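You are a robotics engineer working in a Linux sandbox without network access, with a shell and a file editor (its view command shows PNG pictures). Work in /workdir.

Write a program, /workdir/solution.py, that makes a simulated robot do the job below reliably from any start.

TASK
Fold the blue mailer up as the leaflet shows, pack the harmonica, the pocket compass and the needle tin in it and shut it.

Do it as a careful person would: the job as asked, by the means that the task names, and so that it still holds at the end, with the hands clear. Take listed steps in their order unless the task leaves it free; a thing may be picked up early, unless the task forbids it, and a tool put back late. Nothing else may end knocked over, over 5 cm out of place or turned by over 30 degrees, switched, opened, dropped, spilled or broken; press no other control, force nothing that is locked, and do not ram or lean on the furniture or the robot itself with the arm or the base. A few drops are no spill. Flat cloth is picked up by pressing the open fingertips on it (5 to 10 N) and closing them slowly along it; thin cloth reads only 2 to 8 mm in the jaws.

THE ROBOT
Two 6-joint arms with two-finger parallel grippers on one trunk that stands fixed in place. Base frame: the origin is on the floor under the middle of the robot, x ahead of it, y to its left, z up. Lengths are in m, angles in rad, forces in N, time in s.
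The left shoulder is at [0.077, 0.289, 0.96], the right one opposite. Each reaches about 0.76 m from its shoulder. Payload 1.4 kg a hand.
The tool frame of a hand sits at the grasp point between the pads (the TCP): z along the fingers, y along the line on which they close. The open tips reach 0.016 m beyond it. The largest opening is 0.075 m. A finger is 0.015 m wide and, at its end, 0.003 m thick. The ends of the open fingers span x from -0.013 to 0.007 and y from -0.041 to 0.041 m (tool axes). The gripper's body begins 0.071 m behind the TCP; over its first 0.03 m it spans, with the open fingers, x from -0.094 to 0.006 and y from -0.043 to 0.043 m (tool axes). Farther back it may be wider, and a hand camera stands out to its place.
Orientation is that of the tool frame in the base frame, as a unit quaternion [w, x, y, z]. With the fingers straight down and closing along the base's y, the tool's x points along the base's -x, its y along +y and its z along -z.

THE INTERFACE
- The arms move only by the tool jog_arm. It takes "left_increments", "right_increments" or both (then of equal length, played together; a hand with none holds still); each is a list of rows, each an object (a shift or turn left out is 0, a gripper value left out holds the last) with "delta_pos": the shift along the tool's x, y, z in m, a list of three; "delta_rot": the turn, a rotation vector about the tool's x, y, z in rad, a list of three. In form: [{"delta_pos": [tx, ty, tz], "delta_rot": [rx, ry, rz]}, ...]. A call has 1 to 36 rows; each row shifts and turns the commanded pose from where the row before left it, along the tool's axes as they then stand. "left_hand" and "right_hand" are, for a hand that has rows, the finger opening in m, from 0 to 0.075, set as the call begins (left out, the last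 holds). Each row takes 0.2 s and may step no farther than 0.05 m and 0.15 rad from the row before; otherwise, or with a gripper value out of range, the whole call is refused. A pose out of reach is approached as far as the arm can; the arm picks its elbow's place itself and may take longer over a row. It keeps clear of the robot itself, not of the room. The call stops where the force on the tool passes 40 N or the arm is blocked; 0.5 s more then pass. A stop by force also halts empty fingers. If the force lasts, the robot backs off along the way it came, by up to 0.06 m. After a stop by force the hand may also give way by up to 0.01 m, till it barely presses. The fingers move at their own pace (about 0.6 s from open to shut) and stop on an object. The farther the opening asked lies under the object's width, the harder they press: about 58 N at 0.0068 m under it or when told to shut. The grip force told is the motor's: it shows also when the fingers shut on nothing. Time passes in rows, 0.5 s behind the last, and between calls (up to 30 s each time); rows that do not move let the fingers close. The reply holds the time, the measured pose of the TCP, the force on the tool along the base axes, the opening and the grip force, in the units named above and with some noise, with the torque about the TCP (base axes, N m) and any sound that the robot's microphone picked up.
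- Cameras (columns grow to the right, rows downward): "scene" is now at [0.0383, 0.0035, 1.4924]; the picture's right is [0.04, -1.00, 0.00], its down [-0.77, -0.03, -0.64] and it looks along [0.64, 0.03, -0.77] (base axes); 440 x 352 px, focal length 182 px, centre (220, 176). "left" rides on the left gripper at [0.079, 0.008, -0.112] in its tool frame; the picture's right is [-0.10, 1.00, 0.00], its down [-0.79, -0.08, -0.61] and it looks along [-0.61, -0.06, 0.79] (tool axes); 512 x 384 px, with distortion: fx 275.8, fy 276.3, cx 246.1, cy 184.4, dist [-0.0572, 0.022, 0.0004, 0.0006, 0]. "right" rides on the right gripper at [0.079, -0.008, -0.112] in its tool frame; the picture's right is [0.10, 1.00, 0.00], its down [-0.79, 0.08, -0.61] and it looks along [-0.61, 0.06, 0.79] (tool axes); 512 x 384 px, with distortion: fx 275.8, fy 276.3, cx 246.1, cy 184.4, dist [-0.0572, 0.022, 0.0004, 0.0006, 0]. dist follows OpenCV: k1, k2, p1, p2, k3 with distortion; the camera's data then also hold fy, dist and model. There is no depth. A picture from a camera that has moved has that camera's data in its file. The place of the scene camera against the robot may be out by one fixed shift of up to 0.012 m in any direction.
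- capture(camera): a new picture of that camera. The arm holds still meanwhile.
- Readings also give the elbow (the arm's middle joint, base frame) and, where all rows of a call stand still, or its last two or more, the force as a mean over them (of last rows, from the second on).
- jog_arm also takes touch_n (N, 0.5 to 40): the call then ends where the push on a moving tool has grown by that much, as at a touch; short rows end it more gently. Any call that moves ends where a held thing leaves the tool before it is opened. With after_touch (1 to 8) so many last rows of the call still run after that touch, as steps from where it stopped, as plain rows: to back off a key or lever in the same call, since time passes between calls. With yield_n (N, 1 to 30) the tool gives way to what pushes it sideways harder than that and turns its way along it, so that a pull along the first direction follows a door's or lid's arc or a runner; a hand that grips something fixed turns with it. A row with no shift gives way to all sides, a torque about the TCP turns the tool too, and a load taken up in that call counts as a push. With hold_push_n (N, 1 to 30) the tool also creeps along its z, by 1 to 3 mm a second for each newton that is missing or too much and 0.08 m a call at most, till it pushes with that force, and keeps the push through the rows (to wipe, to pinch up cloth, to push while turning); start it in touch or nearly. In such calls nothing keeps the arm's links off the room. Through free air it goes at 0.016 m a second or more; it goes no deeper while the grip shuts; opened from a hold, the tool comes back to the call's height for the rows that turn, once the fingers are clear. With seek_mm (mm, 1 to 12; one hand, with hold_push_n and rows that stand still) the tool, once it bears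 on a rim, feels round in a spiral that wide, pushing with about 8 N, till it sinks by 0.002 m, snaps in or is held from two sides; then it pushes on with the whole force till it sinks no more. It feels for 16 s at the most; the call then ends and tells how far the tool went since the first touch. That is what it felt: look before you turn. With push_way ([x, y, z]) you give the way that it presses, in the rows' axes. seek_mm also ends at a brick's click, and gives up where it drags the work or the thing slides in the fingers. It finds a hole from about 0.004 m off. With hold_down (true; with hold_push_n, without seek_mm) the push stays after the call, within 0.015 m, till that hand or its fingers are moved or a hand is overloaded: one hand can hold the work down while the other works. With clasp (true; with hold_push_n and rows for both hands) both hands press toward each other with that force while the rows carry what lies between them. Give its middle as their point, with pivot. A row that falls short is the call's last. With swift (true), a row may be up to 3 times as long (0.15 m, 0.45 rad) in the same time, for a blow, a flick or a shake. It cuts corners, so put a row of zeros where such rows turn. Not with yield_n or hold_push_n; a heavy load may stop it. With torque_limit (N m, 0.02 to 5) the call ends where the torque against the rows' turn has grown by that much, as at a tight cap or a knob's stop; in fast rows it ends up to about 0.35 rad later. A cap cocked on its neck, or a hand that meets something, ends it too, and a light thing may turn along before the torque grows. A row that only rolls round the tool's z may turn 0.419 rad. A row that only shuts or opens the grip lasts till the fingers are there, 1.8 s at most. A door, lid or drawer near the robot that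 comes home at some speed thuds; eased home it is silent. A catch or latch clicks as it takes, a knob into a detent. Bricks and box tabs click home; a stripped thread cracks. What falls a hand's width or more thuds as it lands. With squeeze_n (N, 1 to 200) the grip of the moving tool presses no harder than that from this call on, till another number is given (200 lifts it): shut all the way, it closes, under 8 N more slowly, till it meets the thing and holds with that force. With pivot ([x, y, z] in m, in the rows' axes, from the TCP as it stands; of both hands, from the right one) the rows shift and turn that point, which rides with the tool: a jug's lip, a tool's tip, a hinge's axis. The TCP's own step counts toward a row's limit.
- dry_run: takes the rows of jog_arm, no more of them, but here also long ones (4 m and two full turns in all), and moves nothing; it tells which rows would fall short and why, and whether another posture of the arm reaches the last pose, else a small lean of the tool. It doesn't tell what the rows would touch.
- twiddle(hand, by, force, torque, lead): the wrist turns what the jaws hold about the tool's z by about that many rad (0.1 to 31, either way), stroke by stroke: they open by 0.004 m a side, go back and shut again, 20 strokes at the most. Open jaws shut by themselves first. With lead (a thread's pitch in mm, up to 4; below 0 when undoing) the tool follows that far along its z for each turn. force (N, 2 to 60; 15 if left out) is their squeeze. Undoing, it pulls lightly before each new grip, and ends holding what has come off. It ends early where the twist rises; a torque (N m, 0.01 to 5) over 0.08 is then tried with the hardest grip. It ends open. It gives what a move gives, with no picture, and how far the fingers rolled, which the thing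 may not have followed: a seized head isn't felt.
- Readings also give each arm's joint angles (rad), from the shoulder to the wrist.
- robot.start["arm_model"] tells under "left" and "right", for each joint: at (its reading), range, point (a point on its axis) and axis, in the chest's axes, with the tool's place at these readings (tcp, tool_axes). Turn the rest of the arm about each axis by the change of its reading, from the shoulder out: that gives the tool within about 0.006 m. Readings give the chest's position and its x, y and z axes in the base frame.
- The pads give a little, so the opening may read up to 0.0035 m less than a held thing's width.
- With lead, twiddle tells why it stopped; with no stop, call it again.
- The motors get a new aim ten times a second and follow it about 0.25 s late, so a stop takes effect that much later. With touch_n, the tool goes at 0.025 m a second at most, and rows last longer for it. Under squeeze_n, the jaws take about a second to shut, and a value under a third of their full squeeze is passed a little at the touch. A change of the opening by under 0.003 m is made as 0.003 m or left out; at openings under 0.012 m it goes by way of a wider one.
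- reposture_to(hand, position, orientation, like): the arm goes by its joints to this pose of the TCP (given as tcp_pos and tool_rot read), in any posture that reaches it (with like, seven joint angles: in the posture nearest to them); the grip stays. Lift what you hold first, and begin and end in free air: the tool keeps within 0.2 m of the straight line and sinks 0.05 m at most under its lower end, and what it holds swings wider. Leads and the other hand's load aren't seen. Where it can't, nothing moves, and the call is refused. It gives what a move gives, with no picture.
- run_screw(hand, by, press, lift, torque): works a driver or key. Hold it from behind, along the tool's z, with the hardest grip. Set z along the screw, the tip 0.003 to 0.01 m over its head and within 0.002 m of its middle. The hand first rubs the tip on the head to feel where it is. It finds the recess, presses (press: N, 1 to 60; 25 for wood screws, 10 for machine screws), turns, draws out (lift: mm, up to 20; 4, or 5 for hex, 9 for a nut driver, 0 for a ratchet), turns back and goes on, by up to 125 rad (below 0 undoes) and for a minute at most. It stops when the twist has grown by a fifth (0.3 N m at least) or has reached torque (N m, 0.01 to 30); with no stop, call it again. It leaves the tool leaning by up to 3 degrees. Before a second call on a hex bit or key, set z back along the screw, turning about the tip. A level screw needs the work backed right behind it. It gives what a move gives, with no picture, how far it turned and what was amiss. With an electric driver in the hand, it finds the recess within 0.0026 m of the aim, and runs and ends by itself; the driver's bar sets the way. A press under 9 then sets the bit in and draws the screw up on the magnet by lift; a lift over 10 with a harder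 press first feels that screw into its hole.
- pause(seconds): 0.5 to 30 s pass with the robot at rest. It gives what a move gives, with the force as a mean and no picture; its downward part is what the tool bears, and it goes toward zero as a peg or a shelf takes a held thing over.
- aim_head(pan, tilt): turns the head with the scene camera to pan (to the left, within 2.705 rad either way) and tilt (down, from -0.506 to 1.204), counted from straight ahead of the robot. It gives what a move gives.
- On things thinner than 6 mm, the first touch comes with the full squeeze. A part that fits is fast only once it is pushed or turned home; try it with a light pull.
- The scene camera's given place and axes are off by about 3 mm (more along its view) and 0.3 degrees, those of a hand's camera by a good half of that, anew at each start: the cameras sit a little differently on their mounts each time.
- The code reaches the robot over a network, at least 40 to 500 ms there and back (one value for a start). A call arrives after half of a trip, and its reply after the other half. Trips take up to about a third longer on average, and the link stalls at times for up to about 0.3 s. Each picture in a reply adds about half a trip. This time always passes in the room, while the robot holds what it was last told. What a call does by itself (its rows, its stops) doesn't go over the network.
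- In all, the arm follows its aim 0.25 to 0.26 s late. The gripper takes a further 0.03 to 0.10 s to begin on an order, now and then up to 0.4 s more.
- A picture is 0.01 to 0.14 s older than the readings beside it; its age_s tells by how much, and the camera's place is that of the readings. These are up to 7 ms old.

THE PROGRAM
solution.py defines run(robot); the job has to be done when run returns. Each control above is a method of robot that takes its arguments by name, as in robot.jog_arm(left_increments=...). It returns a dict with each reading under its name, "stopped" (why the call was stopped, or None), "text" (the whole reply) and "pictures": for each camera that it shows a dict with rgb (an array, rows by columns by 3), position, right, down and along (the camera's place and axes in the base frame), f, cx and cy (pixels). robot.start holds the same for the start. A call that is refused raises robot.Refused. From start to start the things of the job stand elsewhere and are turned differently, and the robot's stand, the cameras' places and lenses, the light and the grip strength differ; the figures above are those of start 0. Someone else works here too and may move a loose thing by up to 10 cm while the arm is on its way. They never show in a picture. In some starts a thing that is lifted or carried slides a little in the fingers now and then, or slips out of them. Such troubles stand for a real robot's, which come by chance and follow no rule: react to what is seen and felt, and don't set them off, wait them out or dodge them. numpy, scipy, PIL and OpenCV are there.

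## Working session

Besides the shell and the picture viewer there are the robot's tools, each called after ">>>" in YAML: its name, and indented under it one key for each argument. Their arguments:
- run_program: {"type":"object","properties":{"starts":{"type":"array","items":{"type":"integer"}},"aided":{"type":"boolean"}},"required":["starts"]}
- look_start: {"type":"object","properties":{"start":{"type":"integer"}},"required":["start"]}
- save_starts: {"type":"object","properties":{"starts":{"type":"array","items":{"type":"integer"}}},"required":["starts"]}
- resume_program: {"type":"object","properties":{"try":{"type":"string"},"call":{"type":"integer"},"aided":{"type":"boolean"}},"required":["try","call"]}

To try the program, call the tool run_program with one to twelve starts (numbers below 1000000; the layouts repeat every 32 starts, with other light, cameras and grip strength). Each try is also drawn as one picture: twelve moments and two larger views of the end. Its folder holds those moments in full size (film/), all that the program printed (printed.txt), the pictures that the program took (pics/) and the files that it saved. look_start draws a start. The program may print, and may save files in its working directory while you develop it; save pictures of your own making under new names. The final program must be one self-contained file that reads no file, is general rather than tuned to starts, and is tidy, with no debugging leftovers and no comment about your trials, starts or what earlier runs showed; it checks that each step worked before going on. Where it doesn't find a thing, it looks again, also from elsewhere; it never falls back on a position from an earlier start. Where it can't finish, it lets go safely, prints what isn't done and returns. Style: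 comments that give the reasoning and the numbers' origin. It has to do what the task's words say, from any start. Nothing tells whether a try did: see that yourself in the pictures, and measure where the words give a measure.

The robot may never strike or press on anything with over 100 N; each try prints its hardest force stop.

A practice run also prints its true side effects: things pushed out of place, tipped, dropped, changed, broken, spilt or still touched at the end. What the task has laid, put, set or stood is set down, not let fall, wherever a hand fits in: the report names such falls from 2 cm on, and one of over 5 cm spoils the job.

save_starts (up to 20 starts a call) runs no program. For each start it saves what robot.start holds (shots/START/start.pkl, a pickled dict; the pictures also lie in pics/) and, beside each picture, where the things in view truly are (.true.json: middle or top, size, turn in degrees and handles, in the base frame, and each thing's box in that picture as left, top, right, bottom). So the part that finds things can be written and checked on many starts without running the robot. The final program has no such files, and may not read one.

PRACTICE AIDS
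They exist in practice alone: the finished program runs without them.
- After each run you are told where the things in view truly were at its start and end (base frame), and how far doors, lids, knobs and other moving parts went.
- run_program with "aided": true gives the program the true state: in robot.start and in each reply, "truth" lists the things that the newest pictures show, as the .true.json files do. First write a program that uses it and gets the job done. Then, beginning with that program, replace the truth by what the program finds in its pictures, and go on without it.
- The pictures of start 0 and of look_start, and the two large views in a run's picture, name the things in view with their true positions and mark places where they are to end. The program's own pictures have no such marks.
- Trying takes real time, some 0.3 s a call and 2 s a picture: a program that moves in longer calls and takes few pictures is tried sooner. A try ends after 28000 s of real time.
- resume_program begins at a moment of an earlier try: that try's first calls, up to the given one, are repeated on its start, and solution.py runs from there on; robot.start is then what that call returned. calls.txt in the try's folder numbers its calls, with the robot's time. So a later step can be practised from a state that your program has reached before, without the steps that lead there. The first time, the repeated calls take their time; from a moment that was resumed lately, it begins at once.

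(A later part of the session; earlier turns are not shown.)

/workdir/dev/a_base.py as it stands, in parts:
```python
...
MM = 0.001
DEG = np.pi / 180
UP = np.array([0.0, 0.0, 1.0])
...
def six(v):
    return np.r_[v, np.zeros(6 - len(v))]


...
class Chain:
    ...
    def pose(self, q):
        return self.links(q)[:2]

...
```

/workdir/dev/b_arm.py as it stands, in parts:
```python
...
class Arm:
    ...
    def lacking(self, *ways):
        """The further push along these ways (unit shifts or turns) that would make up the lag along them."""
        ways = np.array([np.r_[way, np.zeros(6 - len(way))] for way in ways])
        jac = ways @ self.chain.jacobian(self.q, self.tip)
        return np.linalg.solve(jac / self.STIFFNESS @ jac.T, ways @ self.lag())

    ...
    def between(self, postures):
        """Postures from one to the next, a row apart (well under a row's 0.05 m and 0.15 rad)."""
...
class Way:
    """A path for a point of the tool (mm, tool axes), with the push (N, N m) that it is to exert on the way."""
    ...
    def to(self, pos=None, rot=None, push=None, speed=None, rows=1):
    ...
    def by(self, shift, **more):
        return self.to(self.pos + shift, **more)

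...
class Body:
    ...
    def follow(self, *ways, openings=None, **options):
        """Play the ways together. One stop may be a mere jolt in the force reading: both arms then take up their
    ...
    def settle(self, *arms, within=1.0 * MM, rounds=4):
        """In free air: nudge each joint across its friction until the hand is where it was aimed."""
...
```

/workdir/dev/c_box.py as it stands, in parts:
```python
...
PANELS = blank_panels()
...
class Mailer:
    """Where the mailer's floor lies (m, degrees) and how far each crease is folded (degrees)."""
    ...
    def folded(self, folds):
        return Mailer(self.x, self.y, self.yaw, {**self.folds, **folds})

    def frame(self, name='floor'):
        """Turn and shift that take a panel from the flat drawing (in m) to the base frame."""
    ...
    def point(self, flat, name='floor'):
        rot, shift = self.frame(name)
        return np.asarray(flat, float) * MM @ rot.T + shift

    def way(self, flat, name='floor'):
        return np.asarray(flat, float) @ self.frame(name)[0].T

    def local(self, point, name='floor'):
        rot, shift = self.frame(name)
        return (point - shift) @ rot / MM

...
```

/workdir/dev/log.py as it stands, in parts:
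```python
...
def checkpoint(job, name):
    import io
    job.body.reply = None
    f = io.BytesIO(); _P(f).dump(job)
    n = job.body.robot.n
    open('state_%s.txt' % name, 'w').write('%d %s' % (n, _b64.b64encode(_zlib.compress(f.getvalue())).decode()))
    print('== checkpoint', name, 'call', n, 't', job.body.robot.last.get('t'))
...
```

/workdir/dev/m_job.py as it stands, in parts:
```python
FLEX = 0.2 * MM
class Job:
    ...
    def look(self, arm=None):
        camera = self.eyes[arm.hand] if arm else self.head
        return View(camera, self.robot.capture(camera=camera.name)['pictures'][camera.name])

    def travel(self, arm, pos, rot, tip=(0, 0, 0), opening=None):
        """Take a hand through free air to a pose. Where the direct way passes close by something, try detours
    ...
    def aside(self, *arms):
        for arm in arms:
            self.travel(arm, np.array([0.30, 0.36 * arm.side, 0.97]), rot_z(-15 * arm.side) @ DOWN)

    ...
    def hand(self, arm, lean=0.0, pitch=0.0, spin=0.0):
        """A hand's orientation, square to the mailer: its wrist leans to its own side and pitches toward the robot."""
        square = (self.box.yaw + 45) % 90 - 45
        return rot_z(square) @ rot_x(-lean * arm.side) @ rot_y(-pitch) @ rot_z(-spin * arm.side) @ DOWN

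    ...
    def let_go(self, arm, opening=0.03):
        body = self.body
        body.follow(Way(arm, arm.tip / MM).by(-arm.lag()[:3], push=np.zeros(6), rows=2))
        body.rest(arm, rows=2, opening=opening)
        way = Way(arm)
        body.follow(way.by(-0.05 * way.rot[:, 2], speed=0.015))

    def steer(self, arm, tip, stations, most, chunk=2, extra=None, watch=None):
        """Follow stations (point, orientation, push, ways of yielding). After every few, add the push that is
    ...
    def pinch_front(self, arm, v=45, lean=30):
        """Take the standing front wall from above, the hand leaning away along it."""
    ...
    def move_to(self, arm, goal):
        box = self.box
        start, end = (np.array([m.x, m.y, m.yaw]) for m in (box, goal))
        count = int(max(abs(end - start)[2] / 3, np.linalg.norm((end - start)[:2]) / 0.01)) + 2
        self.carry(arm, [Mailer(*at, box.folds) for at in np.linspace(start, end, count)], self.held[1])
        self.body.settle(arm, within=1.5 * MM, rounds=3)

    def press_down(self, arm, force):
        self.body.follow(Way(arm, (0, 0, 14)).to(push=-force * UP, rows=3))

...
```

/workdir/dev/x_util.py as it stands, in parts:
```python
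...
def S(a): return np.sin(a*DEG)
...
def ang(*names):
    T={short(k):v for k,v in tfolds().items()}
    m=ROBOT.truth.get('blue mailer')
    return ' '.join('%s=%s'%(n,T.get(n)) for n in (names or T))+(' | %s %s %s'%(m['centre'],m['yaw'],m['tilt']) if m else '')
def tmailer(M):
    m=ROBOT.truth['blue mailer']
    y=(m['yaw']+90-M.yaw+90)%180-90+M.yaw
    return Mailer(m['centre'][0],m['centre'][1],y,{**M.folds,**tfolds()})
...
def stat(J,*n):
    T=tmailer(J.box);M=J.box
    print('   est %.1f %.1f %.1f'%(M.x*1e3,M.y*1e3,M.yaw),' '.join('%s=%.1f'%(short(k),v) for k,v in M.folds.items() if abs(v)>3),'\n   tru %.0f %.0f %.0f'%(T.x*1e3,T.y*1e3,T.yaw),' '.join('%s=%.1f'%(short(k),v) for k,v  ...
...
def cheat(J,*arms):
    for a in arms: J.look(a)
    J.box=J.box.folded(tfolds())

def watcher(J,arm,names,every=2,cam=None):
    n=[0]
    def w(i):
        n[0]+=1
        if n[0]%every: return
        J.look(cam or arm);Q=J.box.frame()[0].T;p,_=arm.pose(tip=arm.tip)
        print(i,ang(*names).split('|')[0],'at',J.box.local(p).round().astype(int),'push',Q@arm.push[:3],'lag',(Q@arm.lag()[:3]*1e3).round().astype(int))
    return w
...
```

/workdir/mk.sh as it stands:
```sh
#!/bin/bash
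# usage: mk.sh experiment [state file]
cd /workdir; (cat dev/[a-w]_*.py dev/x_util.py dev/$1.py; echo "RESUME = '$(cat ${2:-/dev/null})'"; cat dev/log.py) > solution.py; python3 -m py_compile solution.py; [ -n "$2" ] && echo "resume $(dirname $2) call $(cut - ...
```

```bash
cd /workdir && cat > dev/e18.py <<'E'
def push_wing(J,arm,angle=145,seconds=12,watch=None):
    name=arm.hand+' lid wing'
    box, body, tip, panel = J.box, J.body, (1, 0, 11), PANELS[name]
    spot=172,119*arm.side,-4
    def station(fold):
        bent = box.folded({name: fold})
        rot = J.hand(arm, 52, 27)
        normal = bent.way(UP, name)
        return bent.point(spot, name), rot, normal * np.clip(fold / 12, 0, 1.3), [normal, bent.way(panel.outward, name)]
    start, rot = station(-20)[:2]
    outward = box.way(panel.outward)
    J.travel(arm,start+0.04*outward+0.03*UP,rot,tip,0)
    body.follow(Way(arm,tip).to(start,speed=0.012))
    body.settle(arm, within=2 * MM, rounds=2)
    extra = J.steer(arm, tip, [station(fold) for fold in np.r_[np.arange(-14, angle, 6), [angle] * 6]], (5, 2.5), watch=watch)
    J.robot.pause(seconds=seconds)
    J.steer(arm, tip, [station(fold) for fold in np.arange(angle, 75, -7)], (5, 2.5), extra=extra)
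    body.follow(Way(arm, tip).to(station(60)[0], push=np.zeros(6), speed=0.008).by(0.05 * outward + 0.03 * UP, speed=0.012))
def main(J):
    L,R=J.arms;B=J.body
    N=('bw','l','tf','llw','rlw')
    J.pinch_front(R);J.press_down(R,12)
    push_wing(J,L,watch=watcher(J,L,N,2));cheat(J,L,None);stat(J)
    J.let_go(R);J.aside(R);J.look(None);J.box=tmailer(J.box)
    J.aside(L)
    J.pinch_front(L);J.press_down(L,12);cheat(J,L,None);stat(J)
    push_wing(J,R,watch=watcher(J,R,N,2));cheat(J,R,None);stat(J)
    checkpoint(J,'wings')
    J.aside(R);J.press_down(L,0)
    J.move_to(L,Mailer(0.42,0.0,90));J.let_go(L);J.aside(L);cheat(J,None);stat(J)
    J.box=tmailer(J.box)
    checkpoint(J,'C')
E
./mk.sh e18 runs/052_start24/state_packed.txt
```

```text
resume runs/052_start24 call 695
```

>>> resume_program:
  try: "runs/052_start24"
  call: 695
  aided: true

```text
start 24: the program ran to its end; ended at 1192 s after 117 calls; force stops 0; side effects: none; picture: runs/053_start24/film.png
truly, at the start (base frame, m): blue mailer middle [0.516, 0.025, 0.741], turned 5.0 degrees; harmonica middle [0.409, -0.269, 0.748], turned -166.0 degrees; blue mailer inside top [0.515, 0.029, 0.743], turned 5.0 degrees; pocket compass middle [0.431, -0.373, 0.748], turned -74.0 degrees; needle tin middle [0.592, 0.411, 0.748], turned -175.0 degrees; blue mailer left front ear middle [0.416, -0.067, 0.741], turned to -0.0 degrees (shut 90.0, open 0.0); blue mailer left inner wall middle [0.328, 0.007, 0.741], turned to -0.0 degrees (shut 90.0, open 0.0); blue mailer left wall top middle [0.362, 0.01, 0.741], turned to -0.0 degrees (shut 90.0, open 0.0); blue mailer left outer wall middle [0.396, 0.013, 0.741], turned to -0.0 degrees (shut 90.0, open 0.0); blue mailer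 front wall middle [0.524, -0.058, 0.741], turned to 0.0 degrees (shut 90.0, open 0.0); blue mailer left back ear middle [0.401, 0.096, 0.741], turned to 0.0 degrees (shut 90.0, open 0.0); blue mailer left lid wing middle [0.401, 0.179, 0.741], turned to 0.0 degrees (shut 90.0, open 0.0); blue mailer back wall middle [0.508, 0.107, 0.741], turned to -0.0 degrees (shut 90.0, open 0.0); blue mailer lid middle [0.5, 0.188, 0.741], turned to -0.0 degrees (shut 90.0, open 0.0); blue mailer right front ear middle [0.63, -0.047, 0.741], turned to -0.0 degrees (shut 90.0, open 0.0); blue mailer tuck flap middle [0.493, 0.266, 0.741], turned to -0.0 degrees (shut 90.0, open 0.0)
truly, at the end (base frame, m): blue mailer middle [0.424, 0.0, 0.741], turned 0.0 degrees; harmonica middle [0.422, 0.026, 0.751], turned -1.0 degrees; blue mailer inside top [0.424, 0.004, 0.743], turned 0.0 degrees; pocket compass middle [0.449, -0.017, 0.751], turned 43.0 degrees; needle tin middle [0.392, -0.022, 0.751], turned -90.0 degrees; copper shield can middle [0.405, -0.57, 0.773], turned -90.0 degrees; blue mailer tuck flap middle [0.424, 0.048, 0.931], turned to 15.9 degrees (shut 90.0, open 0.0); blue mailer lid middle [0.424, 0.053, 0.854], turned to -1.1 degrees (shut 90.0, open 0.0); blue mailer left lid wing middle [0.347, 0.031, 0.855], turned to 88.7 degrees (shut 90.0, open 0.0); silvered amplifier tube middle [0.527, -0.582, 0.79], turned -90.0 degrees; copper shield can middle [0.405, -0.66, 0.773], turned -90.0 degrees; blue mailer back wall middle [0.424, 0.052, 0.773], turned to 89.4 degrees (shut 90.0, open 0.0); blue mailer front wall middle [0.424, -0.052, 0.773], turned to 90.3 degrees (shut 90.0, open 0.0); blue mailer left wall top middle [0.339, 0.0, 0.805], turned to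 81.2 degrees (shut 90.0, open 0.0); silvered amplifier tube middle [0.593, -0.549, 0.79], turned -90.0 degrees; blue mailer right lid wing middle [0.502, 0.03, 0.855], turned to 89.4 degrees (shut 90.0, open 0.0)
truly, parts that move: blue mailer left front ear turns from 90 (shut) to 0 (open) degrees: -0 at the start, -0 to 89.5 on the way, 89.5 at the end; blue mailer left inner wall turns from 90 (shut) to 0 (open) degrees: -0 at the start, -0 to 98.5 on the way, 98 at the end; blue mailer left wall top turns from 90 (shut) to 0 (open) degrees: -0 at the start, -0 to 81.2 on the way, 81.2 at the end; blue mailer left outer wall turns from 90 (shut) to 0 (open) degrees: -0 at the start, -0 to 89.6 on the way, 89.6 at the end; blue mailer front wall turns from 90 (shut) to 0 (open) degrees: 0 at the start, 0 to 90.5 on the way, 90.3 at the end; blue mailer left back ear turns from 90 (shut) to 0 (open) degrees: 0 at the start, 0 to 89.5 on the way, 89.4 at the end; blue mailer left lid wing turns from 90 (shut) to 0 (open) degrees: 0 at the start, -0.2 to 148.5 on the way, 88.7 at the end; blue mailer back wall turns from 90 (shut) to 0 (open) degrees: -0 at the start, -0 to 91.2 on the way, 89.4 at the end
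 [-0.6 -3.1  0. ] lag [-5  0 -4]
19 bw=91.2 l=0.1 tf=15.6 llw=103.8 rlw=-0.0  at [  8  72 127] push [-0.2 -2.3  0. ] lag [ 5  2 -4]
23 bw=91.2 l=-2.4 tf=15.6 llw=122.3 rlw=-0.0  at [ 17  60 119] push [ 1.7 -1.8 -0.1] lag [ 1 -2  4]
27 bw=91.2 l=-4.4 tf=15.6 llw=147.9 rlw=-0.0  at [ 30  48 122] push [ 2.4 -1.5 -0.1] lag [-3 -2  1]
31 bw=91.2 l=-4.4 tf=15.6 llw=148.2 rlw=-0.0  at [ 28  45 122] push [ 1.8 -1.7 -0.1] lag [-2  0  1]
   est 424.0 1.0 -1.0 fw=90.3 bw=89.2 tf=15.6 lfe=89.5 lbe=89.4 low=89.6 lwt=81.1 liw=98.2 llw=88.8 rfe=89.5 rbe=89.4 row=89.6 rwt=81.6 riw=97.7 
   tru 425 -1 -1 fw=90.3 bw=89.2 l=-1.5 tf=15.6 lfe=89.5 lbe=89.4 low=89.6 lwt=81.1 liw=98.2 llw=88.8 rfe=89.5 rbe=89.4 row=89.6 rwt=81.6 riw=97.7
   est 425.0 -1.0 -1.0 fw=90.5 bw=89.3 tf=15.6 lfe=89.5 lbe=89.4 low=89.6 lwt=81.2 liw=98.1 llw=88.8 rfe=89.5 rbe=89.4 row=89.6 rwt=81.6 riw=97.6 
   tru 426 -1 -1 fw=90.5 bw=89.3 l=-1.3 tf=15.6 lfe=89.5 lbe=89.4 low=89.6 lwt=81.2 liw=98.1 llw=88.8 rfe=89.5 rbe=89.4 row=89.6 rwt=81.6 riw=97.6
3 bw=90.0 l=2.3 tf=15.6 llw=88.8 rlw=9.5  at [  57 -121  120] push [-0.6  0.3  0. ] lag [-1  1  2]
7 bw=90.1 l=2.3 tf=15.5 llw=88.8 rlw=27.8  at [  39 -116  121] push [-1.1  1.4  0. ] lag [0 0 2]
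11 bw=90.2 l=2.2 tf=15.5 llw=88.8 rlw=42.9  at [  29 -110  121] push [-0.6  1.8  0. ] lag [-4  3  2]
15 bw=90.2 l=2.1 tf=15.7 llw=88.8 rlw=85.1  at [ 14 -90 124] push [-0.2  2.5  0. ] lag [ 1 -2  0]
19 bw=90.2 l=-0.3 tf=15.8 llw=88.8 rlw=105.2  at [ 12 -75 124] push [ 0.7  1.3 -0. ] lag [ 0  0 -1]
23 bw=90.2 l=-2.9 tf=15.8 llw=88.8 rlw=129.4  at [ 17 -58 122] push [ 1.4  1.4 -0. ] lag [0 0 1]
27 bw=90.2 l=-4.0 tf=15.8 llw=88.8 rlw=151.3  at [ 29 -47 124] push [ 2.   0.9 -0.1] lag [-2  1 -1]
31 bw=90.2 l=-4.0 tf=15.9 llw=88.7 rlw=151.4  at [ 27 -45 124] push [ 1.4  0.8 -0. ] lag [-2 -1 -1]
   est 425.0 -1.0 -1.0 fw=90.5 bw=89.2 tf=15.9 lfe=89.5 lbe=89.4 low=89.6 lwt=81.2 liw=98.1 llw=88.7 rfe=89.5 rbe=89.4 row=89.6 rwt=81.7 riw=97.6 rlw=89.5 
   tru 426 -1 0 fw=90.5 bw=89.2 l=-1.4 tf=15.9 lfe=89.5 lbe=89.4 low=89.6 lwt=81.2 liw=98.1 llw=88.7 rfe=89.5 rbe=89.4 row=89.6 rwt=81.7 riw=97.6 rlw=89.5
== checkpoint wings call 800 t None
   est 420.0 0.0 90.0 fw=90.3 bw=89.4 tf=15.9 lfe=89.5 lbe=89.4 low=89.6 lwt=81.2 liw=98.0 llw=88.7 rfe=89.5 rbe=89.5 row=89.6 rwt=81.7 riw=97.6 rlw=89.4 
   tru 424 0 90 fw=90.3 bw=89.4 l=-1.1 tf=15.9 lfe=89.5 lbe=89.4 low=89.6 lwt=81.2 liw=98.0 llw=88.7 rfe=89.5 rbe=89.5 row=89.6 rwt=81.7 riw=97.6 rlw=89.4
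== checkpoint C call 812 t None
```

```bash
cd /workdir && cat > dev/e19.py <<'E'
def main(J):
    L,R=J.arms;B=J.body;box=J.box;name='tuck flap';chain=('lid',name)
    N=('bw','l','tf','llw','rlw')
    tip=(4,0,15);p=box.point((54,0,45));rot=J.hand(L,52,10)
    J.travel(L,p+box.way((0.03,0,0.02)),rot,tip,0);B.follow(Way(L,tip).to(p+box.way((0.006,0,0)),speed=0.008));B.settle(L)
    B.follow(Way(L,tip).to(p,speed=0.003));B.settle(L,rounds=2)
    tip=(0,-7,2);rot=J.hand(R,75,10)
    def edge(b):
        t=b.folds[name];f=min(6,0.1/(0.057*S(t)))*min(1,(t-box.folds[name])/10)
        return b.point((271.2,0,0),name),rot,-f*UP,[-UP,box.way((1,0,0))]
    p=edge(box)[0]
    J.travel(R,p+0.03*UP,rot,tip,0);B.settle(R,within=2*MM);B.follow(Way(R,tip).to(p,speed=0.005))
    e=J.steer(R,tip,[edge(b) for b in between(box,chain,(0,16),(4,88),step=4)],(6,3),watch=watcher(J,R,N,2,L))
    checkpoint(J,'tuck')
    tip=(3,-1,15)
    def face(b,r=43):
        n=b.way(UP,name);a=b.way((1,0,0),name)
        return b.point((214.1+r,0,0),name),J.hand(R,np.interp(b.folds['lid'],(0,20),(70,55)),10),2.2*n+0.3*a,[n,a]
    e=J.steer(R,tip,[face(b) for b in between(box,chain,(4,88),(20,88),(70,86),step=3)],(5,2),watch=watcher(J,R,N,2))
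    J.robot.pause(seconds=12);J.look(None)
    checkpoint(J,'over')
    e=J.steer(R,tip,[face(b) for b in between(box,chain,(70,86),(48,88),(48,112),(62,110),step=3)],(5,2),extra=e,watch=watcher(J,R,N,1))
    checkpoint(J,'in')
    B.follow(Way(R,tip).by(box.way((-0.04,0,0.02)),push=np.zeros(3),speed=0.005));cheat(J,R,None);stat(J)
    checkpoint(J,'entered')
E
./mk.sh e19 runs/053_start24/state_C.txt
```

```text
resume runs/053_start24 call 812
```

>>> resume_program:
  try: "runs/053_start24"
  call: 812
  aided: true

```text
start 24: the program ran to its end; ended at 1281 s after 76 calls; force stops 0; side effects: order box back is still touched; picture: runs/054_start24/film.png
truly, at the start (base frame, m): blue mailer middle [0.516, 0.025, 0.741], turned 5.0 degrees; harmonica middle [0.409, -0.269, 0.748], turned -166.0 degrees; blue mailer inside top [0.515, 0.029, 0.743], turned 5.0 degrees; pocket compass middle [0.431, -0.373, 0.748], turned -74.0 degrees; needle tin middle [0.592, 0.411, 0.748], turned -175.0 degrees; blue mailer left front ear middle [0.416, -0.067, 0.741], turned to -0.0 degrees (shut 90.0, open 0.0); blue mailer left inner wall middle [0.328, 0.007, 0.741], turned to -0.0 degrees (shut 90.0, open 0.0); blue mailer left wall top middle [0.362, 0.01, 0.741], turned to -0.0 degrees (shut 90.0, open 0.0); blue mailer left outer wall middle [0.396, 0.013, 0.741], turned to -0.0 degrees (shut 90.0, open 0.0); blue mailer front wall middle [0.524, -0.058, 0.741], turned to 0.0 degrees (shut 90.0, open 0.0); blue mailer left back ear middle [0.401, 0.096, 0.741], turned to 0.0 degrees (shut 90.0, open 0.0); blue mailer left lid wing middle [0.401, 0.179, 0.741], turned to 0.0 degrees (shut 90.0, open 0.0); blue mailer back wall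 middle [0.508, 0.107, 0.741], turned to -0.0 degrees (shut 90.0, open 0.0); blue mailer lid middle [0.5, 0.188, 0.741], turned to -0.0 degrees (shut 90.0, open 0.0); blue mailer right front ear middle [0.63, -0.047, 0.741], turned to -0.0 degrees (shut 90.0, open 0.0); blue mailer tuck flap middle [0.493, 0.266, 0.741], turned to -0.0 degrees (shut 90.0, open 0.0)
truly, at the end (base frame, m): blue mailer middle [0.424, -0.002, 0.741], turned 0.0 degrees; harmonica middle [0.421, 0.024, 0.751], turned -1.0 degrees; pocket compass middle [0.449, -0.019, 0.751], turned 43.0 degrees; needle tin middle [0.392, -0.024, 0.751], turned -90.0 degrees; blue mailer back wall middle [0.424, 0.049, 0.773], turned to 91.1 degrees (shut 90.0, open 0.0); blue mailer lid middle [0.424, 0.022, 0.847], turned to 30.2 degrees (shut 90.0, open 0.0); blue mailer front wall middle [0.424, -0.054, 0.773], turned to 90.2 degrees (shut 90.0, open 0.0); blue mailer tuck flap middle [0.424, -0.032, 0.891], turned to 54.7 degrees (shut 90.0, open 0.0); blue mailer left lid wing middle [0.347, 0.003, 0.835], turned to 88.6 degrees (shut 90.0, open 0.0); blue mailer left wall top middle [0.339, -0.002, 0.805], turned to 81.3 degrees (shut 90.0, open 0.0); blue mailer right lid wing middle [0.501, 0.002, 0.835], turned to 89.3 degrees (shut 90.0, open 0.0); blue mailer right inner wall middle [0.505, -0.002, 0.775], turned to 97.6 degrees (shut 90.0, open 0.0); blue mailer right wall top middle [0.509, -0.002, 0.805], turned to 81.7 degrees (shut 90.0, open 0.0); blue mailer left outer wall middle [0.336, -0.002, 0.773], turned to 89.6 degrees (shut 90.0, open 0.0); blue mailer right outer wall middle [0.513, -0.002, 0.773], turned to 89.6 degrees (shut 90.0, open 0.0); leaflet middle [0.836, 0.144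, 0.873], turned -89.0 degrees
truly, parts that move: blue mailer left front ear turns from 90 (shut) to 0 (open) degrees: -0 at the start, -0 to -0 on the way, -0 at the end; blue mailer left inner wall turns from 90 (shut) to 0 (open) degrees: -0 at the start, -0 to 98.4 on the way, 98 at the end; blue mailer left wall top turns from 90 (shut) to 0 (open) degrees: -0 at the start, -0 to 81.3 on the way, 81.3 at the end; blue mailer left outer wall turns from 90 (shut) to 0 (open) degrees: -0 at the start, -0 to 89.6 on the way, 89.6 at the end; blue mailer front wall turns from 90 (shut) to 0 (open) degrees: 0 at the start, 0 to 90.5 on the way, 90.2 at the end; blue mailer left back ear turns from 90 (shut) to 0 (open) degrees: 0 at the start, 0 to 89.5 on the way, 89.5 at the end; blue mailer left lid wing turns from 90 (shut) to 0 (open) degrees: 0 at the start, -0.2 to 148.5 on the way, 88.6 at the end; blue mailer back wall turns from 90 (shut) to 0 (open) degrees: -0 at the start, -0 to 91.2 on the way, 91.1 at the end
3 bw=89.9 l=2.5 tf=22.9 llw=88.6 rlw=89.3  at [ 22   2 212] push [-0.  0. -3.] lag [ 0 -2  1]
7 bw=90.2 l=5.9 tf=27.3 llw=88.6 rlw=89.3  at [  9   2 208] push [-0.4  0.  -2.2] lag [-1 -2 -6]
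11 bw=90.2 l=4.6 tf=50.6 llw=88.6 rlw=89.3  at [ -4   2 194] push [-0.3  0.  -3.8] lag [ 1 -2 -6]
15 bw=90.2 l=2.1 tf=80.3 llw=88.6 rlw=89.3  at [-10   2 169] push [ 1.8  0.  -4. ] lag [ 1 -2  3]
== checkpoint tuck call 843 t 1232.4
3 bw=91.1 l=12.5 tf=89.4 llw=88.6 rlw=89.3  at [-13  -2 156] push [ 0.2  0.  -3.1] lag [-2  2 -3]
7 bw=91.2 l=25.2 tf=92.9 llw=88.6 rlw=89.3  at [-31  -1 137] push [ 0.3  0.  -3.5] lag [0 1 1]
11 bw=91.2 l=38.3 tf=93.5 llw=88.6 rlw=89.3  at [-45   0 118] push [ 0.6  0.  -3. ] lag [1 0 3]
15 bw=91.2 l=49.1 tf=91.6 llw=88.6 rlw=89.3  at [-54   0 100] push [ 0.7  0.  -2.2] lag [0 0 0]
19 bw=91.2 l=62.0 tf=91.2 llw=88.6 rlw=89.3  at [-60   0  78] push [ 1.8  0.  -2. ] lag [1 0 0]
23 bw=91.2 l=30.3 tf=54.7 llw=88.6 rlw=89.3  at [-61   1  59] push [ 2.6  0.  -1.2] lag [ 1 -1  2]
== checkpoint over call 863 t None
1 bw=91.2 l=30.3 tf=54.7 llw=88.6 rlw=89.3  at [-57   5  69] push [ 2.6  0.  -1.2] lag [-2 -5  3]
3 bw=91.2 l=30.3 tf=54.7 llw=88.6 rlw=89.3  at [-56   4  81] push [ 1.2  0.  -0.4] lag [-2 -4  2]
5 bw=91.2 l=30.3 tf=54.7 llw=88.6 rlw=89.3  at [-54   1  93] push [0.2 0.  0.3] lag [-2 -1  0]
7 bw=91.2 l=30.3 tf=54.7 llw=88.6 rlw=89.3  at [-54   1 102] push [-0.3  0.   0.4] lag [ 1 -1  1]
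9 bw=91.2 l=30.3 tf=54.7 llw=88.6 rlw=89.3  at [-48   0 103] push [0.1 0.  0.4] lag [-1  0 -3]
11 bw=91.1 l=30.3 tf=54.7 llw=88.6 rlw=89.3  at [-45   0  97] push [ 0.2  0.  -0.2] lag [ 0  0 -1]
13 bw=91.1 l=30.2 tf=54.7 llw=88.6 rlw=89.3  at [-41   1  94] push [ 0.1  0.  -0.2] lag [ 0 -1  0]
15 bw=91.1 l=30.2 tf=54.7 llw=88.6 rlw=89.3  at [-38   2  91] push [-0.1  0.  -0.1] lag [ 0 -2  1]
17 bw=91.1 l=30.2 tf=54.7 llw=88.6 rlw=89.3  at [-40   0  84] push [-0.3  0.   0.1] lag [-1  0  0]
19 bw=91.1 l=30.2 tf=54.7 llw=88.6 rlw=89.3  at [-44   0  74] push [-0.7  0.   0.1] lag [1 0 1]
21 bw=91.1 l=30.2 tf=54.7 llw=88.6 rlw=89.3  at [-43  -1  70] push [-0.5  0.   0.2] lag [0 1 0]
== checkpoint in call 885 t None
   est 424.0 0.0 90.0 fw=90.2 bw=91.1 l=30.2 tf=54.7 lfe=89.5 lbe=89.5 low=89.6 lwt=81.3 liw=98.0 llw=88.6 rfe=89.5 rbe=89.5 row=89.6 rwt=81.7 riw=97.6 rlw=89.3 
   tru 424 -2 90 fw=90.2 bw=91.1 l=30.2 tf=54.7 lfe=89.5 lbe=89.5 low=89.6 lwt=81.3 liw=98.0 llw=88.6 rfe=89.5 rbe=89.5 row=89.6 rwt=81.7 riw=97.6 rlw=89.3
== checkpoint entered call 888 t None
```

```bash
cd /workdir && head -c 3000 $(ls -d runs/* | sort -V | tail -1)/printed.txt
```

```text
3 bw=89.9 l=2.5 tf=22.9 llw=88.6 rlw=89.3  at [ 22   2 212] push [-0.  0. -3.] lag [ 0 -2  1]
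7 bw=90.2 l=5.9 tf=27.3 llw=88.6 rlw=89.3  at [  9   2 208] push [-0.4  0.  -2.2] lag [-1 -2 -6]
11 bw=90.2 l=4.6 tf=50.6 llw=88.6 rlw=89.3  at [ -4   2 194] push [-0.3  0.  -3.8] lag [ 1 -2 -6]
15 bw=90.2 l=2.1 tf=80.3 llw=88.6 rlw=89.3  at [-10   2 169] push [ 1.8  0.  -4. ] lag [ 1 -2  3]
== checkpoint tuck call 843 t 1232.4
3 bw=91.1 l=12.5 tf=89.4 llw=88.6 rlw=89.3  at [-13  -2 156] push [ 0.2  0.  -3.1] lag [-2  2 -3]
7 bw=91.2 l=25.2 tf=92.9 llw=88.6 rlw=89.3  at [-31  -1 137] push [ 0.3  0.  -3.5] lag [0 1 1]
11 bw=91.2 l=38.3 tf=93.5 llw=88.6 rlw=89.3  at [-45   0 118] push [ 0.6  0.  -3. ] lag [1 0 3]
15 bw=91.2 l=49.1 tf=91.6 llw=88.6 rlw=89.3  at [-54   0 100] push [ 0.7  0.  -2.2] lag [0 0 0]
19 bw=91.2 l=62.0 tf=91.2 llw=88.6 rlw=89.3  at [-60   0  78] push [ 1.8  0.  -2. ] lag [1 0 0]
23 bw=91.2 l=30.3 tf=54.7 llw=88.6 rlw=89.3  at [-61   1  59] push [ 2.6  0.  -1.2] lag [ 1 -1  2]
== checkpoint over call 863 t None
1 bw=91.2 l=30.3 tf=54.7 llw=88.6 rlw=89.3  at [-57   5  69] push [ 2.6  0.  -1.2] lag [-2 -5  3]
3 bw=91.2 l=30.3 tf=54.7 llw=88.6 rlw=89.3  at [-56   4  81] push [ 1.2  0.  -0.4] lag [-2 -4  2]
5 bw=91.2 l=30.3 tf=54.7 llw=88.6 rlw=89.3  at [-54   1  93] push [0.2 0.  0.3] lag [-2 -1  0]
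7 bw=91.2 l=30.3 tf=54.7 llw=88.6 rlw=89.3  at [-54   1 102] push [-0.3  0.   0.4] lag [ 1 -1  1]
9 bw=91.2 l=30.3 tf=54.7 llw=88.6 rlw=89.3  at [-48   0 103] push [0.1 0.  0.4] lag [-1  0 -3]
11 bw=91.1 l=30.3 tf=54.7 llw=88.6 rlw=89.3  at [-45   0  97] push [ 0.2  0.  -0.2] lag [ 0  0 -1]
13 bw=91.1 l=30.2 tf=54.7 llw=88.6 rlw=89.3  at [-41   1  94] push [ 0.1  0.  -0.2] lag [ 0 -1  0]
15 bw=91.1 l=30.2 tf=54.7 llw=88.6 rlw=89.3  at [-38   2  91] push [-0.1  0.  -0.1] lag [ 0 -2  1]
17 bw=91.1 l=30.2 tf=54.7 llw=88.6 rlw=89.3  at [-40   0  84] push [-0.3  0.   0.1] lag [-1  0  0]
19 bw=91.1 l=30.2 tf=54.7 llw=88.6 rlw=89.3  at [-44   0  74] push [-0.7  0.   0.1] lag [1 0 1]
21 bw=91.1 l=30.2 tf=54.7 llw=88.6 rlw=89.3  at [-43  -1  70] push [-0.5  0.   0.2] lag [0 1 0]
== checkpoint in call 885 t None
   est 424.0 0.0 90.0 fw=90.2 bw=91.1 l=30.2 tf=54.7 lfe=89.5 lbe=89.5 low=89.6 lwt=81.3 liw=98.0 llw=88.6 rfe=89.5 rbe=89.5 row=89.6 rwt=81.7 riw=97.6 rlw=89.3 
   tru 424 -2 90 fw=90.2 bw=91.1 l=30.2 tf=54.7 lfe=89.5 lbe=89.5 low=89.6 lwt=81.3 liw=98.0 llw=88.6 rfe=89.5 rbe=89.5 row=89.6 rwt=81.7 riw=97.6 rlw=89.3
== checkpoint entered call 888 t None
```

```bash
cd /workdir && cat > dev/e20.py <<'E'
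def main(J):
    L,R=J.arms;B=J.body;box=J.box;name='tuck flap';chain=('lid',name)
    N=('bw','l','tf')
    tip=(3,-1,15)
    def face(b,r=38):
        n=b.way(UP,name);a=b.way((1,0,0),name)
        return b.point((214.1+r,0,0),name),J.hand(R,np.interp(b.folds['lid'],(0,20),(70,55)),10),2.6*n+0.3*a,[n,a]
    e=J.steer(R,tip,[face(b) for b in between(box,chain,(4,88),(20,88),(54,90),step=3)],(5,2),watch=watcher(J,R,N,4))
    e=J.steer(R,tip,[face(b) for b in between(box,chain,(54,90),(54,113),(64,110),step=3)],(5,2),extra=e,watch=watcher(J,R,N,1))
    checkpoint(J,'in')
    B.follow(Way(R,tip).by(box.way((-0.04,0,0.02)),push=np.zeros(3),speed=0.005));cheat(J,R,None);stat(J)
    checkpoint(J,'entered')
E
./mk.sh e20 runs/054_start24/state_tuck.txt
```

```text
resume runs/054_start24 call 843
```

>>> resume_program:
  try: "runs/054_start24"
  call: 843
  aided: true

```text
start 24: the program ran to its end; ended at 1256 s after 26 calls; force stops 0; side effects: order box back is still touched; picture: runs/055_start24/film.png
truly, at the start (base frame, m): blue mailer middle [0.516, 0.025, 0.741], turned 5.0 degrees; harmonica middle [0.409, -0.269, 0.748], turned -166.0 degrees; blue mailer inside top [0.515, 0.029, 0.743], turned 5.0 degrees; pocket compass middle [0.431, -0.373, 0.748], turned -74.0 degrees; needle tin middle [0.592, 0.411, 0.748], turned -175.0 degrees; blue mailer left front ear middle [0.416, -0.067, 0.741], turned to -0.0 degrees (shut 90.0, open 0.0); blue mailer left inner wall middle [0.328, 0.007, 0.741], turned to -0.0 degrees (shut 90.0, open 0.0); blue mailer left wall top middle [0.362, 0.01, 0.741], turned to -0.0 degrees (shut 90.0, open 0.0); blue mailer left outer wall middle [0.396, 0.013, 0.741], turned to -0.0 degrees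 (shut 90.0, open 0.0); blue mailer front wall middle [0.524, -0.058, 0.741], turned to 0.0 degrees (shut 90.0, open 0.0); blue mailer left back ear middle [0.401, 0.096, 0.741], turned to 0.0 degrees (shut 90.0, open 0.0); blue mailer left lid wing middle [0.401, 0.179, 0.741], turned to 0.0 degrees (shut 90.0, open 0.0); blue mailer back wall middle [0.508, 0.107, 0.741], turned to -0.0 degrees (shut 90.0, open 0.0); blue mailer lid middle [0.5, 0.188, 0.741], turned to -0.0 degrees (shut 90.0, open 0.0); blue mailer right front ear middle [0.63, -0.047, 0.741], turned to -0.0 degrees (shut 90.0, open 0.0); blue mailer tuck flap middle [0.493, 0.266, 0.741], turned to -0.0 degrees (shut 90.0, open 0.0)
truly, at the end (base frame, m): blue mailer middle [0.424, -0.002, 0.741], turned 0.0 degrees; harmonica middle [0.421, 0.024, 0.751], turned -1.0 degrees; blue mailer inside top [0.424, 0.002, 0.743], turned 0.0 degrees; pocket compass middle [0.449, -0.018, 0.751], turned 43.0 degrees; needle tin middle [0.392, -0.024, 0.751], turned -90.0 degrees; blue mailer back wall middle [0.424, 0.049, 0.773], turned to 91.0 degrees (shut 90.0, open 0.0); blue mailer lid middle [0.424, 0.026, 0.849], turned to 25.7 degrees (shut 90.0, open 0.0); blue mailer front wall middle [0.424, -0.053, 0.773], turned to 90.3 degrees (shut 90.0, open 0.0); blue mailer tuck flap middle [0.424, -0.024, 0.893], turned to 63.5 degrees (shut 90.0, open 0.0); blue mailer left back ear middle [0.339, 0.027, 0.771], turned to 89.5 degrees (shut 90.0, open 0.0); blue mailer left lid wing middle [0.347, 0.006, 0.839], turned to 88.6 degrees (shut 90.0, open 0.0); blue mailer left wall top middle [0.339, -0.002, 0.805], turned to 81.3 degrees (shut 90.0, open 0.0); blue mailer right lid wing middle [0.501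, 0.005, 0.839], turned to 89.3 degrees (shut 90.0, open 0.0); blue mailer right inner wall middle [0.505, -0.002, 0.775], turned to 97.6 degrees (shut 90.0, open 0.0); blue mailer right wall top middle [0.509, -0.002, 0.805], turned to 81.7 degrees (shut 90.0, open 0.0); blue mailer left outer wall middle [0.336, -0.002, 0.773], turned to 89.6 degrees (shut 90.0, open 0.0)
truly, parts that move: blue mailer left front ear turns from 90 (shut) to 0 (open) degrees: -0 at the start, -0 to -0 on the way, -0 at the end; blue mailer left inner wall turns from 90 (shut) to 0 (open) degrees: -0 at the start, -0 to -0 on the way, -0 at the end; blue mailer left wall top turns from 90 (shut) to 0 (open) degrees: -0 at the start, -0 to 81.3 on the way, 81.3 at the end; blue mailer left outer wall turns from 90 (shut) to 0 (open) degrees: -0 at the start, -0 to 89.6 on the way, 89.6 at the end; blue mailer front wall turns from 90 (shut) to 0 (open) degrees: 0 at the start, 0 to 90.3 on the way, 90.3 at the end; blue mailer left back ear turns from 90 (shut) to 0 (open) degrees: 0 at the start, 0 to 89.5 on the way, 89.5 at the end; blue mailer left lid wing turns from 90 (shut) to 0 (open) degrees: 0 at the start, 0 to 88.7 on the way, 88.6 at the end; blue mailer back wall turns from 90 (shut) to 0 (open) degrees: -0 at the start, -0 to 91.2 on the way, 91 at the end
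7 bw=91.2 l=21.7 tf=96.9  at [-24  -1 140] push [ 0.7  0.  -3.8] lag [-2  1  0]
15 bw=91.2 l=46.4 tf=97.2  at [-48   0 104] push [ 0.9  0.  -2.5] lag [0 0 0]
1 bw=91.1 l=50.3 tf=104.8  at [-50   0  90] push [ 2.3  0.  -2.4] lag [2 0 1]
3 bw=91.0 l=40.6 tf=114.6  at [-45   0  88] push [ 3.   0.  -2.1] lag [0 0 1]
5 bw=91.0 l=25.7 tf=63.7  at [-36   4  87] push [ 2.9  0.  -1.5] lag [-6 -4  1]
7 bw=91.0 l=25.7 tf=63.5  at [-34   5  86] push [ 0.6  0.  -0.4] lag [-4 -5  1]
9 bw=91.0 l=25.7 tf=63.5  at [-42   1  80] push [-1.1  0.   0.3] lag [ 1 -1 -1]
11 bw=91.0 l=25.7 tf=63.5  at [-44   1  70] push [-0.6  0.  -0. ] lag [ 1 -1  1]
== checkpoint in call 866 t None
   est 424.0 0.0 90.0 fw=90.3 bw=91.0 l=25.7 tf=63.5 lfe=89.5 lbe=89.5 low=89.6 lwt=81.3 liw=98.0 llw=88.6 rfe=89.5 rbe=89.5 row=89.6 rwt=81.7 riw=97.6 rlw=89.3 
   tru 424 -2 90 fw=90.3 bw=91.0 l=25.7 tf=63.5 lfe=89.5 lbe=89.5 low=89.6 lwt=81.3 liw=98.0 llw=88.6 rfe=89.5 rbe=89.5 row=89.6 rwt=81.7 riw=97.6 rlw=89.3
== checkpoint entered call 869 t None
```

```bash
cd /workdir && cat > dev/e21.py <<'E'
def steer2(J,tracks,extras,watch=None,chunk=2):
    n=len(next(iter(tracks.values()))[1])
    for first in range(0,n,chunk):
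        ways=[]
        for arm,(tip,st,most) in tracks.items():
            way=Way(arm,tip);ways.append(way)
            for point,rot,push,w in st[first:first+chunk]:
                push=six(push)+extras[arm]@[six(x) for x in w]
                way.to(point+FLEX*push[:3],rot,push=push)
        J.body.follow(*ways)
        if watch: watch(first)
        for arm,(tip,st,most) in tracks.items():
            extras[arm]=np.clip(extras[arm]+0.8*arm.lacking(*st[min(first+chunk,n)-1][3]),-np.array(most),most)
def main(J):
    L,R=J.arms;B=J.body;box=J.box;name='tuck flap';chain=('lid',name)
    N=('bw','l','tf')
    tip=(3,-1,15)
    def face(b,r=38):
        n=b.way(UP,name);a=b.way((1,0,0),name)
        return b.point((214.1+r,0,0),name),J.hand(R,np.interp(b.folds['lid'],(0,20),(70,55)),10),2.6*n,[n,a]
    gap=60;ltip=(4,-gap/2-1,15)
    def cup(b):
        low=b.point((54,0,48));s=np.arange(30,80.);p=b.point(np.c_[114.4+s,0*s,0*s-1],'lid')
        p=p[np.abs(np.linalg.norm(p-low,axis=1)-(gap+2)*MM).argmin()];d=box.local(p)-box.local(low)
        n=b.way(UP,'lid')
        return p,J.hand(L,np.arctan2(d[2],-d[0])/DEG,8),1.5*n,[n,b.way((1,0,0),'lid')]
    B.follow(Way(L).by(box.way((0.04,0,0.02))))
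    e=J.steer(R,tip,[face(b) for b in between(box,chain,(4,88),(20,90),(30,92),step=3)],(5,2),watch=watcher(J,R,N,4))
    p,rot,_,_=cup(box.folded({'lid':30}))
    B.follow(Way(L,ltip).to(p-0.025*rot[:,2],rot,speed=0.015),openings={L:gap*MM});B.settle(L,within=2*MM)
    B.follow(Way(L,ltip).to(p,speed=0.005));J.look(L);print(ang(*N))
    S_=between(box,chain,(30,92),(50,116),(64,114),step=3)
    ex={R:e,L:np.zeros(2)}
    def w(i):
        J.look(R);print(ang(*N),[(box.local(a.pose(tip=a.tip)[0])[::2].round(),(box.frame()[0].T@a.push[:3])[::2]) for a in(L,R)])
    steer2(J,{R:(tip,[face(b) for b in S_],(5,2)),L:(ltip,[cup(b) for b in S_],(5,2))},ex,w)
    checkpoint(J,'in')
    B.follow(Way(R,tip).by(box.way((-0.04,0,0.02)),push=np.zeros(3),speed=0.005));w(0)
    steer2(J,{L:(ltip,[cup(b) for b in between(box,chain,(64,100),(80,92),step=3)],(8,2))},ex,w)
    B.follow(Way(L,ltip).by(box.way((0.03,0,0.05)),push=np.zeros(3),speed=0.005));w(0)
    cheat(J,R,None);stat(J)
    checkpoint(J,'entered')
    p=box.point((-35,0,66));rot=J.hand(R,30,10)
    J.travel(R,p+0.05*UP,rot,tip);B.follow(Way(R,tip).to(p,speed=0.004).to(push=-8*UP,rows=4));w(0);J.robot.pause(seconds=10)
    B.follow(Way(R,tip).by(0.05*UP,push=np.zeros(3),speed=0.005));w(0);J.robot.pause(seconds=30);w(0)
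    J.aside(L,R);J.look(None)
E
./mk.sh e21 runs/054_start24/state_tuck.txt
```

```text
resume runs/054_start24 call 843
```

>>> resume_program:
  try: "runs/054_start24"
  call: 843
  aided: true

```text
start 24: the program ran to its end; ended at 1325 s after 48 calls; force stops 0; side effects: none; picture: runs/056_start24/film.png
truly, at the start (base frame, m): blue mailer middle [0.516, 0.025, 0.741], turned 5.0 degrees; harmonica middle [0.409, -0.269, 0.748], turned -166.0 degrees; blue mailer inside top [0.515, 0.029, 0.743], turned 5.0 degrees; pocket compass middle [0.431, -0.373, 0.748], turned -74.0 degrees; needle tin middle [0.592, 0.411, 0.748], turned -175.0 degrees; blue mailer left front ear middle [0.416, -0.067, 0.741], turned to -0.0 degrees (shut 90.0, open 0.0); blue mailer left inner wall middle [0.328, 0.007, 0.741], turned to -0.0 degrees (shut 90.0, open 0.0); blue mailer left wall top middle [0.362, 0.01, 0.741], turned to -0.0 degrees (shut 90.0, open 0.0); blue mailer left outer wall middle [0.396, 0.013, 0.741], turned to -0.0 degrees (shut 90.0, open 0.0); blue mailer front wall middle [0.524, -0.058, 0.741], turned to 0.0 degrees (shut 90.0, open 0.0); blue mailer left back ear middle [0.401, 0.096, 0.741], turned to 0.0 degrees (shut 90.0, open 0.0); blue mailer left lid wing middle [0.401, 0.179, 0.741], turned to 0.0 degrees (shut 90.0, open 0.0); blue mailer back wall middle [0.508, 0.107, 0.741], turned to -0.0 degrees (shut 90.0, open 0.0); blue mailer lid middle [0.5, 0.188, 0.741], turned to -0.0 degrees (shut 90.0, open 0.0); blue mailer right front ear middle [0.63, -0.047, 0.741], turned to -0.0 degrees (shut 90.0, open 0.0); blue mailer tuck flap middle [0.493, 0.266, 0.741], turned to -0.0 degrees (shut 90.0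, open 0.0)
truly, at the end (base frame, m): blue mailer middle [0.431, 0.026, 0.741], turned 0.0 degrees; harmonica middle [0.429, 0.051, 0.751], turned 0.0 degrees; blue mailer inside top [0.431, 0.03, 0.743], turned 0.0 degrees; pocket compass middle [0.457, 0.008, 0.751], turned 44.0 degrees; needle tin middle [0.399, 0.003, 0.751], turned -90.0 degrees; copper shield can middle [0.405, -0.57, 0.773], turned -90.0 degrees; blue mailer lid middle [0.431, 0.047, 0.845], turned to 36.1 degrees (shut 90.0, open 0.0); blue mailer left lid wing middle [0.353, 0.029, 0.831], turned to 88.5 degrees (shut 90.0, open 0.0); silvered amplifier tube middle [0.527, -0.582, 0.79], turned -90.0 degrees; blue mailer back wall middle [0.431, 0.077, 0.773], turned to 90.5 degrees (shut 90.0, open 0.0); copper shield can middle [0.405, -0.66, 0.773], turned -90.0 degrees; blue mailer left wall top middle [0.346, 0.026, 0.805], turned to 81.4 degrees (shut 90.0, open 0.0); blue mailer tuck flap middle [0.431, -0.009, 0.875], turned to 73.9 degrees (shut 90.0, open 0.0); blue mailer left outer wall middle [0.342, 0.026, 0.773], turned to 89.6 degrees (shut 90.0, open 0.0); silvered amplifier tube middle [0.593, -0.549, 0.79], turned -90.0 degrees; blue mailer front wall middle [0.431, -0.026, 0.773], turned to 89.5 degrees (shut 90.0, open 0.0)
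truly, parts that move: blue mailer left front ear turns from 90 (shut) to 0 (open) degrees: -0 at the start, -0 to 89.5 on the way, 89.5 at the end; blue mailer left inner wall turns from 90 (shut) to 0 (open) degrees: -0 at the start, -0 to 97.9 on the way, 97.9 at the end; blue mailer left wall top turns from 90 (shut) to 0 (open) degrees: -0 at the start, -0 to 81.4 on the way, 81.4 at the end; blue mailer left outer wall turns from 90 (shut) to 0 (open) degrees: -0 at the start, -0 to 89.6 on the way, 89.6 at the end; blue mailer front wall turns from 90 (shut) to 0 (open) degrees: 0 at the start, 0 to 90.3 on the way, 89.5 at the end; blue mailer left back ear turns from 90 (shut) to 0 (open) degrees: 0 at the start, 0 to 0 on the way, 0 at the end; blue mailer left lid wing turns from 90 (shut) to 0 (open) degrees: 0 at the start, 0 to 88.6 on the way, 88.5 at the end; blue mailer back wall turns from 90 (shut) to 0 (open) degrees: -0 at the start, -0 to 91.2 on the way, 90.5 at the end
 0.741] 0.0 0
bw=91.2 l=32.9 tf=104.4 | [0.424, -0.002, 0.741] 0.0 0 [(array([ 27., 103.]), array([-1.2, -0.8])), (array([-34., 121.]), array([ 0.9, -3.2]))]
bw=91.2 l=37.1 tf=111.3 | [0.424, -0.002, 0.741] 0.0 0 [(array([ 24., 101.]), array([-0.7, -0.6])), (array([-35., 113.]), array([ 1.6, -2.9]))]
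bw=91.2 l=36.2 tf=120.0 | [0.424, -0.002, 0.741] 0.0 0 [(array([ 24., 101.]), array([-0.6, -0.5])), (array([-37.,  94.]), array([ 2.4, -2.8]))]
bw=91.2 l=39.2 tf=127.2 | [0.425, -0.005, 0.741] -1.0 0 [(array([ 18., 100.]), array([-2.4, -1.3])), (array([-35.,  90.]), array([ 2.5, -1.1]))]
bw=91.2 l=46.4 tf=129.1 | [0.425, -0.005, 0.741] -1.0 0 [(array([13., 96.]), array([-3. , -2.3])), (array([-37.,  83.]), array([ 2.5, -0.5]))]
bw=91.2 l=53.4 tf=130.4 | [0.425, -0.006, 0.741] -1.0 0 [(array([ 9., 92.]), array([-3.1, -2.9])), (array([-37.,  75.]), array([ 2.4, -0. ]))]
bw=91.2 l=56.9 tf=129.4 | [0.425, -0.006, 0.741] -1.0 0 [(array([ 7., 90.]), array([-3.2, -3.4])), (array([-39.,  71.]), array([1.7, 0.4]))]
== checkpoint in call 868 t None
bw=91.2 l=57.8 tf=106.8 | [0.424, -0.007, 0.741] -1.0 0 [(array([ 6., 89.]), array([-3.2, -3.4])), (array([-79.,  89.]), array([0., 0.]))]
bw=91.2 l=56.7 tf=106.8 | [0.423, -0.016, 0.741] 1.0 0 [(array([-2., 90.]), array([-3.1, -4. ])), (array([-80.,  89.]), array([0., 0.]))]
bw=91.2 l=60.8 tf=106.5 | [0.423, -0.016, 0.741] 1.0 0 [(array([-3., 85.]), array([-1.3, -4.2])), (array([-80.,  89.]), array([0., 0.]))]
bw=91.2 l=67.9 tf=104.7 | [0.423, -0.016, 0.741] 1.0 0 [(array([-5., 80.]), array([-0.1, -4.7])), (array([-80.,  89.]), array([0., 0.]))]
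bw=90.9 l=50.0 tf=88.3 | [0.423, -0.016, 0.741] 1.0 0 [(array([ 30., 125.]), array([0., 0.])), (array([-80.,  91.]), array([0., 0.]))]
   est 424.0 0.0 90.0 fw=89.4 bw=90.9 l=49.9 tf=88.3 lfe=89.5 lbe=89.4 low=89.6 lwt=81.3 liw=98.0 llw=88.6 rfe=89.5 rbe=89.5 row=89.6 rwt=81.7 riw=97.6 rlw=89.3 
   tru 423 -16 91 fw=89.4 bw=90.9 l=49.9 tf=88.3 lfe=89.5 lbe=89.4 low=89.6 lwt=81.3 liw=98.0 llw=88.6 rfe=89.5 rbe=89.5 row=89.6 rwt=81.7 riw=97.6 rlw=89.3
== checkpoint entered call 880 t None
bw=90.6 l=38.9 tf=76.0 | [0.431, 0.026, 0.741] 0.0 0 [(array([ 30., 126.]), array([0., 0.])), (array([-50.,  35.]), array([ 0., -8.]))]
bw=90.6 l=37.7 tf=75.3 | [0.431, 0.026, 0.741] 0.0 0 [(array([ 30., 128.]), array([0., 0.])), (array([-37., 110.]), array([0., 0.]))]
bw=90.5 l=36.3 tf=73.8 | [0.431, 0.026, 0.741] 0.0 0 [(array([ 30., 128.]), array([0., 0.])), (array([-37., 110.]), array([0., 0.]))]
```

```bash
cd /workdir && head -c 1500 $(ls -d runs/* | sort -V | tail -1)/printed.txt
```

```text
7 bw=91.2 l=20.0 tf=99.6  at [-22   0 141] push [ 0.7  0.  -3.7] lag [-2  0 -1]
bw=91.2 l=27.9 tf=100.2 | [0.424, -0.002, 0.741] 0.0 0
bw=91.2 l=32.9 tf=104.4 | [0.424, -0.002, 0.741] 0.0 0 [(array([ 27., 103.]), array([-1.2, -0.8])), (array([-34., 121.]), array([ 0.9, -3.2]))]
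bw=91.2 l=37.1 tf=111.3 | [0.424, -0.002, 0.741] 0.0 0 [(array([ 24., 101.]), array([-0.7, -0.6])), (array([-35., 113.]), array([ 1.6, -2.9]))]
bw=91.2 l=36.2 tf=120.0 | [0.424, -0.002, 0.741] 0.0 0 [(array([ 24., 101.]), array([-0.6, -0.5])), (array([-37.,  94.]), array([ 2.4, -2.8]))]
bw=91.2 l=39.2 tf=127.2 | [0.425, -0.005, 0.741] -1.0 0 [(array([ 18., 100.]), array([-2.4, -1.3])), (array([-35.,  90.]), array([ 2.5, -1.1]))]
bw=91.2 l=46.4 tf=129.1 | [0.425, -0.005, 0.741] -1.0 0 [(array([13., 96.]), array([-3. , -2.3])), (array([-37.,  83.]), array([ 2.5, -0.5]))]
bw=91.2 l=53.4 tf=130.4 | [0.425, -0.006, 0.741] -1.0 0 [(array([ 9., 92.]), array([-3.1, -2.9])), (array([-37.,  75.]), array([ 2.4, -0. ]))]
bw=91.2 l=56.9 tf=129.4 | [0.425, -0.006, 0.741] -1.0 0 [(array([ 7., 90.]), array([-3.2, -3.4])), (array([-39.,  71.]), array([1.7, 0.4]))]
== checkpoint in call 868 t None
bw=91.2 l=57.8 tf=106.8 | [0.424, -0.007, 0.741] -1.0 0 [(array([ 6., 89.]), array([-3.2, -3.4])), (array([-79.,  89.]), array([0., 0.]))]
bw=91.2 l=56.7 tf=106.8 | [0.423, -0.016, 0.741] 1.0 0 [(array([-2., 90.]), array([-3.1, -4. ])), (array([-80.,  89.]), array([0., 0.]))]
bw=91.2 l=60.8 tf=106.5 | [0.423, -0.016, 0.741] 1.
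```

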